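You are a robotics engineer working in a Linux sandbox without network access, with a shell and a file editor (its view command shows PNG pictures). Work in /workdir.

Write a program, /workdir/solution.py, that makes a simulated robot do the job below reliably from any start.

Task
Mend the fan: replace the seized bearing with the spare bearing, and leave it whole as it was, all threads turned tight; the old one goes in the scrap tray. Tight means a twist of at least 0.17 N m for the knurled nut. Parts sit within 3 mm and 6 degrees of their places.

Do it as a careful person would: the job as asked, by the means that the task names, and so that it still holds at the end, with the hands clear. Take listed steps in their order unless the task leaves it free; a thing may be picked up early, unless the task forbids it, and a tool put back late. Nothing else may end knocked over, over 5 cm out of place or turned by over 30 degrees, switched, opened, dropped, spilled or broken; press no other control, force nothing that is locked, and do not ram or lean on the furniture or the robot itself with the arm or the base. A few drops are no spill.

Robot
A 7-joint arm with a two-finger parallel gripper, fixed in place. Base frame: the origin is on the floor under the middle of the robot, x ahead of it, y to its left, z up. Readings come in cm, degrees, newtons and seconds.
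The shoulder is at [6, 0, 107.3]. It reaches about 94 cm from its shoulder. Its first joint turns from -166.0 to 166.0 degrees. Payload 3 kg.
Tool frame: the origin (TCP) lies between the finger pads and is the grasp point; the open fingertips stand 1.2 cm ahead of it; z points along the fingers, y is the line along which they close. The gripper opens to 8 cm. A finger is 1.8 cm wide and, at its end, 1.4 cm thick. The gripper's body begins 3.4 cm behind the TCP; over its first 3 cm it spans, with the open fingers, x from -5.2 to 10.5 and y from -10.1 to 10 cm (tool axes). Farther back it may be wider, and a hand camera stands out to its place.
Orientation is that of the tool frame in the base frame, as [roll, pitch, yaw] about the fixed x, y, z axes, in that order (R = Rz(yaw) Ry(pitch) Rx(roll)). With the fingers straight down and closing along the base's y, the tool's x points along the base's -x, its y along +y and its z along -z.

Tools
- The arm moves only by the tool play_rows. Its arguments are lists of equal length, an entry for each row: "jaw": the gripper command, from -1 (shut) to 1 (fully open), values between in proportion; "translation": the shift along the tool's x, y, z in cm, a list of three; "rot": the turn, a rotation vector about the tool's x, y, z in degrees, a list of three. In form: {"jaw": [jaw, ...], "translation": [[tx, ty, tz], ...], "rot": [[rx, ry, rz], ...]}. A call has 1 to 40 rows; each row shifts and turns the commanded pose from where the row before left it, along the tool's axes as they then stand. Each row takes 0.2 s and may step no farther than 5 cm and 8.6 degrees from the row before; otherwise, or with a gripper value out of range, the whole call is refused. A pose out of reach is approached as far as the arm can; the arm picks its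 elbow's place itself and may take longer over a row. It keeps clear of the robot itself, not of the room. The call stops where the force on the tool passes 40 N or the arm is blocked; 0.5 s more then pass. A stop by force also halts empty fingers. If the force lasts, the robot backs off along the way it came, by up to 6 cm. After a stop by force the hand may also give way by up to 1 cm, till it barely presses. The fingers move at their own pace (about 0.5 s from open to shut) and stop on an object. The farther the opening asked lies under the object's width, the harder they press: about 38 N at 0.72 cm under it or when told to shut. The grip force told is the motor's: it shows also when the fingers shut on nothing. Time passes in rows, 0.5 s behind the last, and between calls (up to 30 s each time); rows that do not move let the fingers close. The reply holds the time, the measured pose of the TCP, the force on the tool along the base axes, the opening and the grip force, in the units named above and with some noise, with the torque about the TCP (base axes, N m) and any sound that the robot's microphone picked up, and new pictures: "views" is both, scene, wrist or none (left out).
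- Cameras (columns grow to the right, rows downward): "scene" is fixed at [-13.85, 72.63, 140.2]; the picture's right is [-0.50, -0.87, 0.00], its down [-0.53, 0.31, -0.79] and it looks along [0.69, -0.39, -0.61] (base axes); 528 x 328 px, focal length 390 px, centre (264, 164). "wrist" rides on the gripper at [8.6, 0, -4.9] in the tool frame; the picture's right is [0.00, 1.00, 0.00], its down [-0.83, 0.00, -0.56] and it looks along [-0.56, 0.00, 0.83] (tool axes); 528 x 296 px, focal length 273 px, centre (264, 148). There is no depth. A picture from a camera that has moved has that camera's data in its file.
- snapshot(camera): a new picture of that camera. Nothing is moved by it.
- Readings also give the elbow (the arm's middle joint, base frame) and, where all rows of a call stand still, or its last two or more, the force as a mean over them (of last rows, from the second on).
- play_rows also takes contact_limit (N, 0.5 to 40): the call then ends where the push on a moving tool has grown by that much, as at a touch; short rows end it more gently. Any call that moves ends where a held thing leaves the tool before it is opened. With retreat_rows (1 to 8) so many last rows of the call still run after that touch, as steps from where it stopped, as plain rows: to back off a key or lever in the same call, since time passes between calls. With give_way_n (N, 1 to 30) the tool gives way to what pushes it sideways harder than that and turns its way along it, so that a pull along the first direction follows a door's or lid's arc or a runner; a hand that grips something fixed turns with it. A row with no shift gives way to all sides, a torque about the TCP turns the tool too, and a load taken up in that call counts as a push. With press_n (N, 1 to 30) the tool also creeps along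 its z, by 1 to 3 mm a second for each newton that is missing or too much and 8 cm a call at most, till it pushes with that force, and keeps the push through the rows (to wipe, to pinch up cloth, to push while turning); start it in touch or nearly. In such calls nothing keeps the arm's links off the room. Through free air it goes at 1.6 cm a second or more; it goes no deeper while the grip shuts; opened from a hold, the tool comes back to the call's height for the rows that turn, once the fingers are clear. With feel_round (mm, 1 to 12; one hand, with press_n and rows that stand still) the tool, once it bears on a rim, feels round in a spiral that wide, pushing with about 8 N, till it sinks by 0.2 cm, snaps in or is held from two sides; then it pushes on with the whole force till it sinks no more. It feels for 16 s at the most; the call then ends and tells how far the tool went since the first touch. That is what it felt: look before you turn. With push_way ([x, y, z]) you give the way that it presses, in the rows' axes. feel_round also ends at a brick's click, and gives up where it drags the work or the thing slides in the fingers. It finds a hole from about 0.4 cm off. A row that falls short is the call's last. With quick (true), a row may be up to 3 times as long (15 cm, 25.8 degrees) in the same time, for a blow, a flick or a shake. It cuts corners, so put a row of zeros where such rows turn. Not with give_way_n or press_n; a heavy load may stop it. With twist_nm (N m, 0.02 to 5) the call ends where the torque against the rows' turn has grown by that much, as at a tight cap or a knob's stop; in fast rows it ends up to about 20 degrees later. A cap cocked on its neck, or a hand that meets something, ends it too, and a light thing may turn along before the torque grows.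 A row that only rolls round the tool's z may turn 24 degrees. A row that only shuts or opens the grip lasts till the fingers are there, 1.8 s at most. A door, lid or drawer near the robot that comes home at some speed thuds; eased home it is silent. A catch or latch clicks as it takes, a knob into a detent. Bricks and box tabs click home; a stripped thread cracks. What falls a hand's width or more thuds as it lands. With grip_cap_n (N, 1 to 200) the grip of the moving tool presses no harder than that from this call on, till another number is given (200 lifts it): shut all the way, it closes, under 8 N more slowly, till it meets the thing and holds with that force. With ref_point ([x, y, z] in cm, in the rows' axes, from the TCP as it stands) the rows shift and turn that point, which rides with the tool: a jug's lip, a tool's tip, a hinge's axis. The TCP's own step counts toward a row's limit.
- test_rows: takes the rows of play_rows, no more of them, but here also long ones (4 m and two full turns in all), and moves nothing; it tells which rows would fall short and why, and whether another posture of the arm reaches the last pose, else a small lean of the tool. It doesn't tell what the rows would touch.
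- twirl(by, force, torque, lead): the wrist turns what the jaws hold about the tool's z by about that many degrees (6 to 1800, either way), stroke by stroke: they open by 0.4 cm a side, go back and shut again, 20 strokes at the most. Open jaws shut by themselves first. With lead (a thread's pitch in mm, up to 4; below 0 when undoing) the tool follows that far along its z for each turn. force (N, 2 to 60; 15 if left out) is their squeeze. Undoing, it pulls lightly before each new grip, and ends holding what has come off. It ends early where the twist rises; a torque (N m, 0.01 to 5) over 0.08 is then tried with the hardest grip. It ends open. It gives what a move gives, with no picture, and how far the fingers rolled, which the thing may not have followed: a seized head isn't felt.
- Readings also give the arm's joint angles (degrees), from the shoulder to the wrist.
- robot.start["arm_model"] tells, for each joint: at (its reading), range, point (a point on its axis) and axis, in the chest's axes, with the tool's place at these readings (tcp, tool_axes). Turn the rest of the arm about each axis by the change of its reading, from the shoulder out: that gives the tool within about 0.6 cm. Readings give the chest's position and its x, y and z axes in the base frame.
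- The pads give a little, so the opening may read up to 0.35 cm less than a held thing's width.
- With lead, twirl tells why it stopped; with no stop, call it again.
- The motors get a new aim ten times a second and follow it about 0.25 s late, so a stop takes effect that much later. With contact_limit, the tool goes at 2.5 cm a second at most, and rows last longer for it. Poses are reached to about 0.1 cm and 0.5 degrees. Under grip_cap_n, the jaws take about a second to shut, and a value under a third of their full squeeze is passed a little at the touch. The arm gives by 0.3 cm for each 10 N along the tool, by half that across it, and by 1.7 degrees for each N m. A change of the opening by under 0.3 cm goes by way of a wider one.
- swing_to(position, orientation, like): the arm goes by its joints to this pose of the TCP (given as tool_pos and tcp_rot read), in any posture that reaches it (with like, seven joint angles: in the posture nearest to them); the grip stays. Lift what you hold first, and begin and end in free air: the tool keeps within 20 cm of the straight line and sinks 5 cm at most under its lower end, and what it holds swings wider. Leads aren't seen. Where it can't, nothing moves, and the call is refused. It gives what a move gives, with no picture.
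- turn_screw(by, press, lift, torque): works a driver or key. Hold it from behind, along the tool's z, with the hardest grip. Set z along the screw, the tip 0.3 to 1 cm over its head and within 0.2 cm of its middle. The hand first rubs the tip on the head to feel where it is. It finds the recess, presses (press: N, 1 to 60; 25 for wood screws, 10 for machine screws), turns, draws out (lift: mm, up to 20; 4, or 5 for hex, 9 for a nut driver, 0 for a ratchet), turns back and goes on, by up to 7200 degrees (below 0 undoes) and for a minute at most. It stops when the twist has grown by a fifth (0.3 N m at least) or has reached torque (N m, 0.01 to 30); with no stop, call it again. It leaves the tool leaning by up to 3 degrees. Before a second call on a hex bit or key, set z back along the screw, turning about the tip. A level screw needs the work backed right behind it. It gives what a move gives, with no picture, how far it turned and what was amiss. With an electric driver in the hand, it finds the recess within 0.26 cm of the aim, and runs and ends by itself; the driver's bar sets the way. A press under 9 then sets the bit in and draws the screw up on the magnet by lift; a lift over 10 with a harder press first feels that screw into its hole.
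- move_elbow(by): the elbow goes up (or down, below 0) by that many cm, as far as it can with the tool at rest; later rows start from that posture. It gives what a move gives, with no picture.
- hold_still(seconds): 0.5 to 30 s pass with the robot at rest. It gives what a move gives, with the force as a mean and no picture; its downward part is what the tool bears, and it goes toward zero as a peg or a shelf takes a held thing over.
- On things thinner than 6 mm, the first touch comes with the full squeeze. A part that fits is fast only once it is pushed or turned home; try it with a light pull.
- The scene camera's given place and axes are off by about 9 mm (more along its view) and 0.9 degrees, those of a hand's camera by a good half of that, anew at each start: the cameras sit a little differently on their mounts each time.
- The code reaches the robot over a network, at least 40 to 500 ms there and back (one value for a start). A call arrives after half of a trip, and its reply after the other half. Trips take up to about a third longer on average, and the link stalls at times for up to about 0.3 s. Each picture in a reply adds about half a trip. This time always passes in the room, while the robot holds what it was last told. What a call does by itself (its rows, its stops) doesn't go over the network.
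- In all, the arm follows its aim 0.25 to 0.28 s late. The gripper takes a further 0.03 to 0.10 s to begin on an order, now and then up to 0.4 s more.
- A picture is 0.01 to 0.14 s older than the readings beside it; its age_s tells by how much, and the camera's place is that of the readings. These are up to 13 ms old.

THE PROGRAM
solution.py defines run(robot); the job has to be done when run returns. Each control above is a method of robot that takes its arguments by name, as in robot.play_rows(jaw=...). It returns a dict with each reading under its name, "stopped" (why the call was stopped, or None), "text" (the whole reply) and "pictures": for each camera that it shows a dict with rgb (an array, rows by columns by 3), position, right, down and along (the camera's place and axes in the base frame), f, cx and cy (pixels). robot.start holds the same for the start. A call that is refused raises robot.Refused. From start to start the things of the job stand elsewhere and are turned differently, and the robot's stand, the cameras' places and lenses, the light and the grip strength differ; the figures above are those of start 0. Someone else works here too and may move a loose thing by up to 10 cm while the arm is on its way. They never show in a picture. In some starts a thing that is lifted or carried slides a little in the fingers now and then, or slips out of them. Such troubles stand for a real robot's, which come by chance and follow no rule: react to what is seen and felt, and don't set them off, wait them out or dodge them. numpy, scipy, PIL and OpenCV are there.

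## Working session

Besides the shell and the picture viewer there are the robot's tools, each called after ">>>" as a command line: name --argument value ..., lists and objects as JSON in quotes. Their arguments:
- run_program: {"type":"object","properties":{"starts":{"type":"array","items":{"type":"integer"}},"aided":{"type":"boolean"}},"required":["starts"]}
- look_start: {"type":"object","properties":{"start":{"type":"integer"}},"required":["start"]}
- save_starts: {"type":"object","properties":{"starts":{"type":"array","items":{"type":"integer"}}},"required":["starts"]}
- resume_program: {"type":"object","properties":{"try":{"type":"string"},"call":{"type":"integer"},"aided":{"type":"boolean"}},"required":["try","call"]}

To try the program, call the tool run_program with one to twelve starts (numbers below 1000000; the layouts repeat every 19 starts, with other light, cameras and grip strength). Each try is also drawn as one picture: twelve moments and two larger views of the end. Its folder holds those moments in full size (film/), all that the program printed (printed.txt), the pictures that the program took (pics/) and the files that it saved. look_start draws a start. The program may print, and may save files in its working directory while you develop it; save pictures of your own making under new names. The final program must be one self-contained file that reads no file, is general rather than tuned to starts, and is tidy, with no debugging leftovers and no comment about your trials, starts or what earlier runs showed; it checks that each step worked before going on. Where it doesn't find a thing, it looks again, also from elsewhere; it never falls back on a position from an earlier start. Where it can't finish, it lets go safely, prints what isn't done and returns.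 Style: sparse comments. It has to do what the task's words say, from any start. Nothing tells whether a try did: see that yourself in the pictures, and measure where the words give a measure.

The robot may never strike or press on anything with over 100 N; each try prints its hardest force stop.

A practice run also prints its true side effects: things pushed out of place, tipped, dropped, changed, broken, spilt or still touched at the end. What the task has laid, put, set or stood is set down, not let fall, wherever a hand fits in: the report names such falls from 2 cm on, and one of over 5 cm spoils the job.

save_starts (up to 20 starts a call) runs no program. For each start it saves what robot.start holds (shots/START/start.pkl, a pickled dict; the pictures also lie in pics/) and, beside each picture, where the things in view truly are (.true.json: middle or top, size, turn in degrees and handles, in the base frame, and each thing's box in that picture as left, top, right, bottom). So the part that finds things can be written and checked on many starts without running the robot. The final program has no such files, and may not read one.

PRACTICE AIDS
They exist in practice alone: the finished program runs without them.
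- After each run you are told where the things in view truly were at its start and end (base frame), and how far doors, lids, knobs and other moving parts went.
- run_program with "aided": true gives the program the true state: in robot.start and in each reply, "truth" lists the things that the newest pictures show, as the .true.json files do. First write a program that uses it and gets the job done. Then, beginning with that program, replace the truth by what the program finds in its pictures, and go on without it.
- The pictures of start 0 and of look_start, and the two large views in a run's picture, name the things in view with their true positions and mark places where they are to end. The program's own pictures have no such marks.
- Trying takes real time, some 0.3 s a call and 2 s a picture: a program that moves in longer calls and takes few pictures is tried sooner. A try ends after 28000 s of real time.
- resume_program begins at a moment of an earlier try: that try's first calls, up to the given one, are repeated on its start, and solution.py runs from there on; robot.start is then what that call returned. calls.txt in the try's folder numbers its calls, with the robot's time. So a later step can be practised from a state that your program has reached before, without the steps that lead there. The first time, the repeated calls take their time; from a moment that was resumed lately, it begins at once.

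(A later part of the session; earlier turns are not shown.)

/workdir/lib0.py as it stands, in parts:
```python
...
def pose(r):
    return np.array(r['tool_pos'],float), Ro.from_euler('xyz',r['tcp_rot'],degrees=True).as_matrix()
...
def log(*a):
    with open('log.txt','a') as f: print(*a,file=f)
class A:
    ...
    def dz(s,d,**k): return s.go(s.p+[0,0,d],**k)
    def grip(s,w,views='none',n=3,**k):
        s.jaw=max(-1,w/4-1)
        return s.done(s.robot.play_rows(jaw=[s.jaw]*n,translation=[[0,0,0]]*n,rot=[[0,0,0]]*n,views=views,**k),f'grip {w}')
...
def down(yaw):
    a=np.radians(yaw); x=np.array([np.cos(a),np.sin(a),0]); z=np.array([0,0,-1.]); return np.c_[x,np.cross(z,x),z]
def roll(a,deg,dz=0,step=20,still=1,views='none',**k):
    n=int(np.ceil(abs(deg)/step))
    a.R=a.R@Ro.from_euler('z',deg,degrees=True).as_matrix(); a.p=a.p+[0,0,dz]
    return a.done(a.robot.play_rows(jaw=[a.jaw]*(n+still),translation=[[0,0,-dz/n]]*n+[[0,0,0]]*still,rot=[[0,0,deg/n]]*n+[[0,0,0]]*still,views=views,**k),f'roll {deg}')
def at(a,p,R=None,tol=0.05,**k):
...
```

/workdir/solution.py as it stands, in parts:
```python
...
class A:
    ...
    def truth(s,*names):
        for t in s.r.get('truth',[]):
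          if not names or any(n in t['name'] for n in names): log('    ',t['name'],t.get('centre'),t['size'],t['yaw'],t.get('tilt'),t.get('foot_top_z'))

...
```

```bash
cd /workdir; d=$(ls -d runs/* | tail -1); grep RES $d/log.txt
```

```text
RES 2 0.08 rolled 24.8 True [-0.01, -0.01, -0.03] [0.8, -0.7, -0.1] [11.0, -8.0] None
RES 2 0.12 rolled 8.8 True [0.01, 0.06, -0.07] [0.7, 0.2, 0.3] [11.0, -17.0] None
RES 2 0.16 rolled 4.1 True [0.13, 0.14, -0.11] [0.4, -0.1, 1.1] [11.0, -21.0] None
RES 2 0.2 rolled 10.2 True [0.13, 0.07, -0.16] [-0.2, -0.3, -0.9] [11.0, -28.0] None
RES 2 0.24 rolled 19.4 True [-0.15, -0.11, -0.08] [0.9, 0.5, 0.7] [11.0, -35.0] None
RES 2 0.28 rolled 1.4 True [0.08, -0.05, -0.06] [1.4, -0.1, 0.2] [11.0, -36.0] None
RES 2 0.32 rolled 5.4 True [-0.05, -0.08, -0.07] [-1.1, -0.2, 1.3] [11.0, -38.0] None
RES 2 0.4 rolled 60.1 False [0.2, -0.12, 0.13] [-2.0, -1.4, 4.0] [10.0, -47.0] None
RES 2 0.5 rolled 59.7 False [0.03, -0.02, 0.21] [-1.1, -0.5, 0.1] [10.0, -49.0] None
RES 8 rolled 89.9 False [-0.02, 0.04, 0.18] [0.5, -4.2, 3.2] [10.0, -50.0] None
RES 8 rolled 89.9 False [-0.11, 0.03, 0.16] [-1.9, -3.8, 0.4] [11.0, -51.0] None
RES 8 rolled 89.9 False [-0.19, 0.1, 0.17] [-1.0, -2.9, 0.6] [11.0, -52.0] None
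RES 23 rolled 90.1 False [0.18, -0.12, 0.1] [-2.2, -4.1, 1.6] [10.0, -53.0] None
RES 23 rolled 90.0 False [0.07, -0.09, 0.14] [-1.5, -3.8, 2.1] [11.0, -53.0] None
RES 23 rolled 90.1 False [0.05, 0.04, 0.13] [-2.4, -2.6, 1.5] [10.0, -54.0] None
RES 0.3 3, 82.35] | r: [180.0, 0.0, -177.0] | F: [0.18, 0.06, -0.08] | M: [-0.01, 0.0, 0.0] | w: 3.47 | g: 0.0 | fingers rolled: 1.0 | strokes: 2 | stopped: the twist at the wrist rose to the torque asked for [10.0, -54.0]
RES 0.4 t: 1046.0 | p: [49.75, 28.8, 82.36] | r: [-180.0, 0.0, 151.0] | F: [0.09, 0.07, -0.3] | M: [-0.02, 0.01, 0.02] | w: 3.47 | g: 0.0 | fingers rolled: 40.0 | strokes: 1 [10.0, -54.0]
RES 0.5 t: 1055.6 | p: [49.82, 28.8, 82.38] | r: [-180.0, 0.0, 151.0] | F: [0.1, -0.02, -0.27] | M: [0.02, 0.02, -0.02] | w: 3.47 | g: 0.1 | fingers rolled: 40.0 | strokes: 1 [10.0, -55.0]
RES 0.7 t: 1068.5 | p: [49.84, 28.76, 82.32] | r: [-180.0, -0.2, 151.2] | F: [-0.21, 0.08, -0.1] | M: [-0.01, 0.0, -0.02] | w: 3.46 | g: 0.1 | fingers rolled: 40.0 | strokes: 1 [10.0, -56.0]
```

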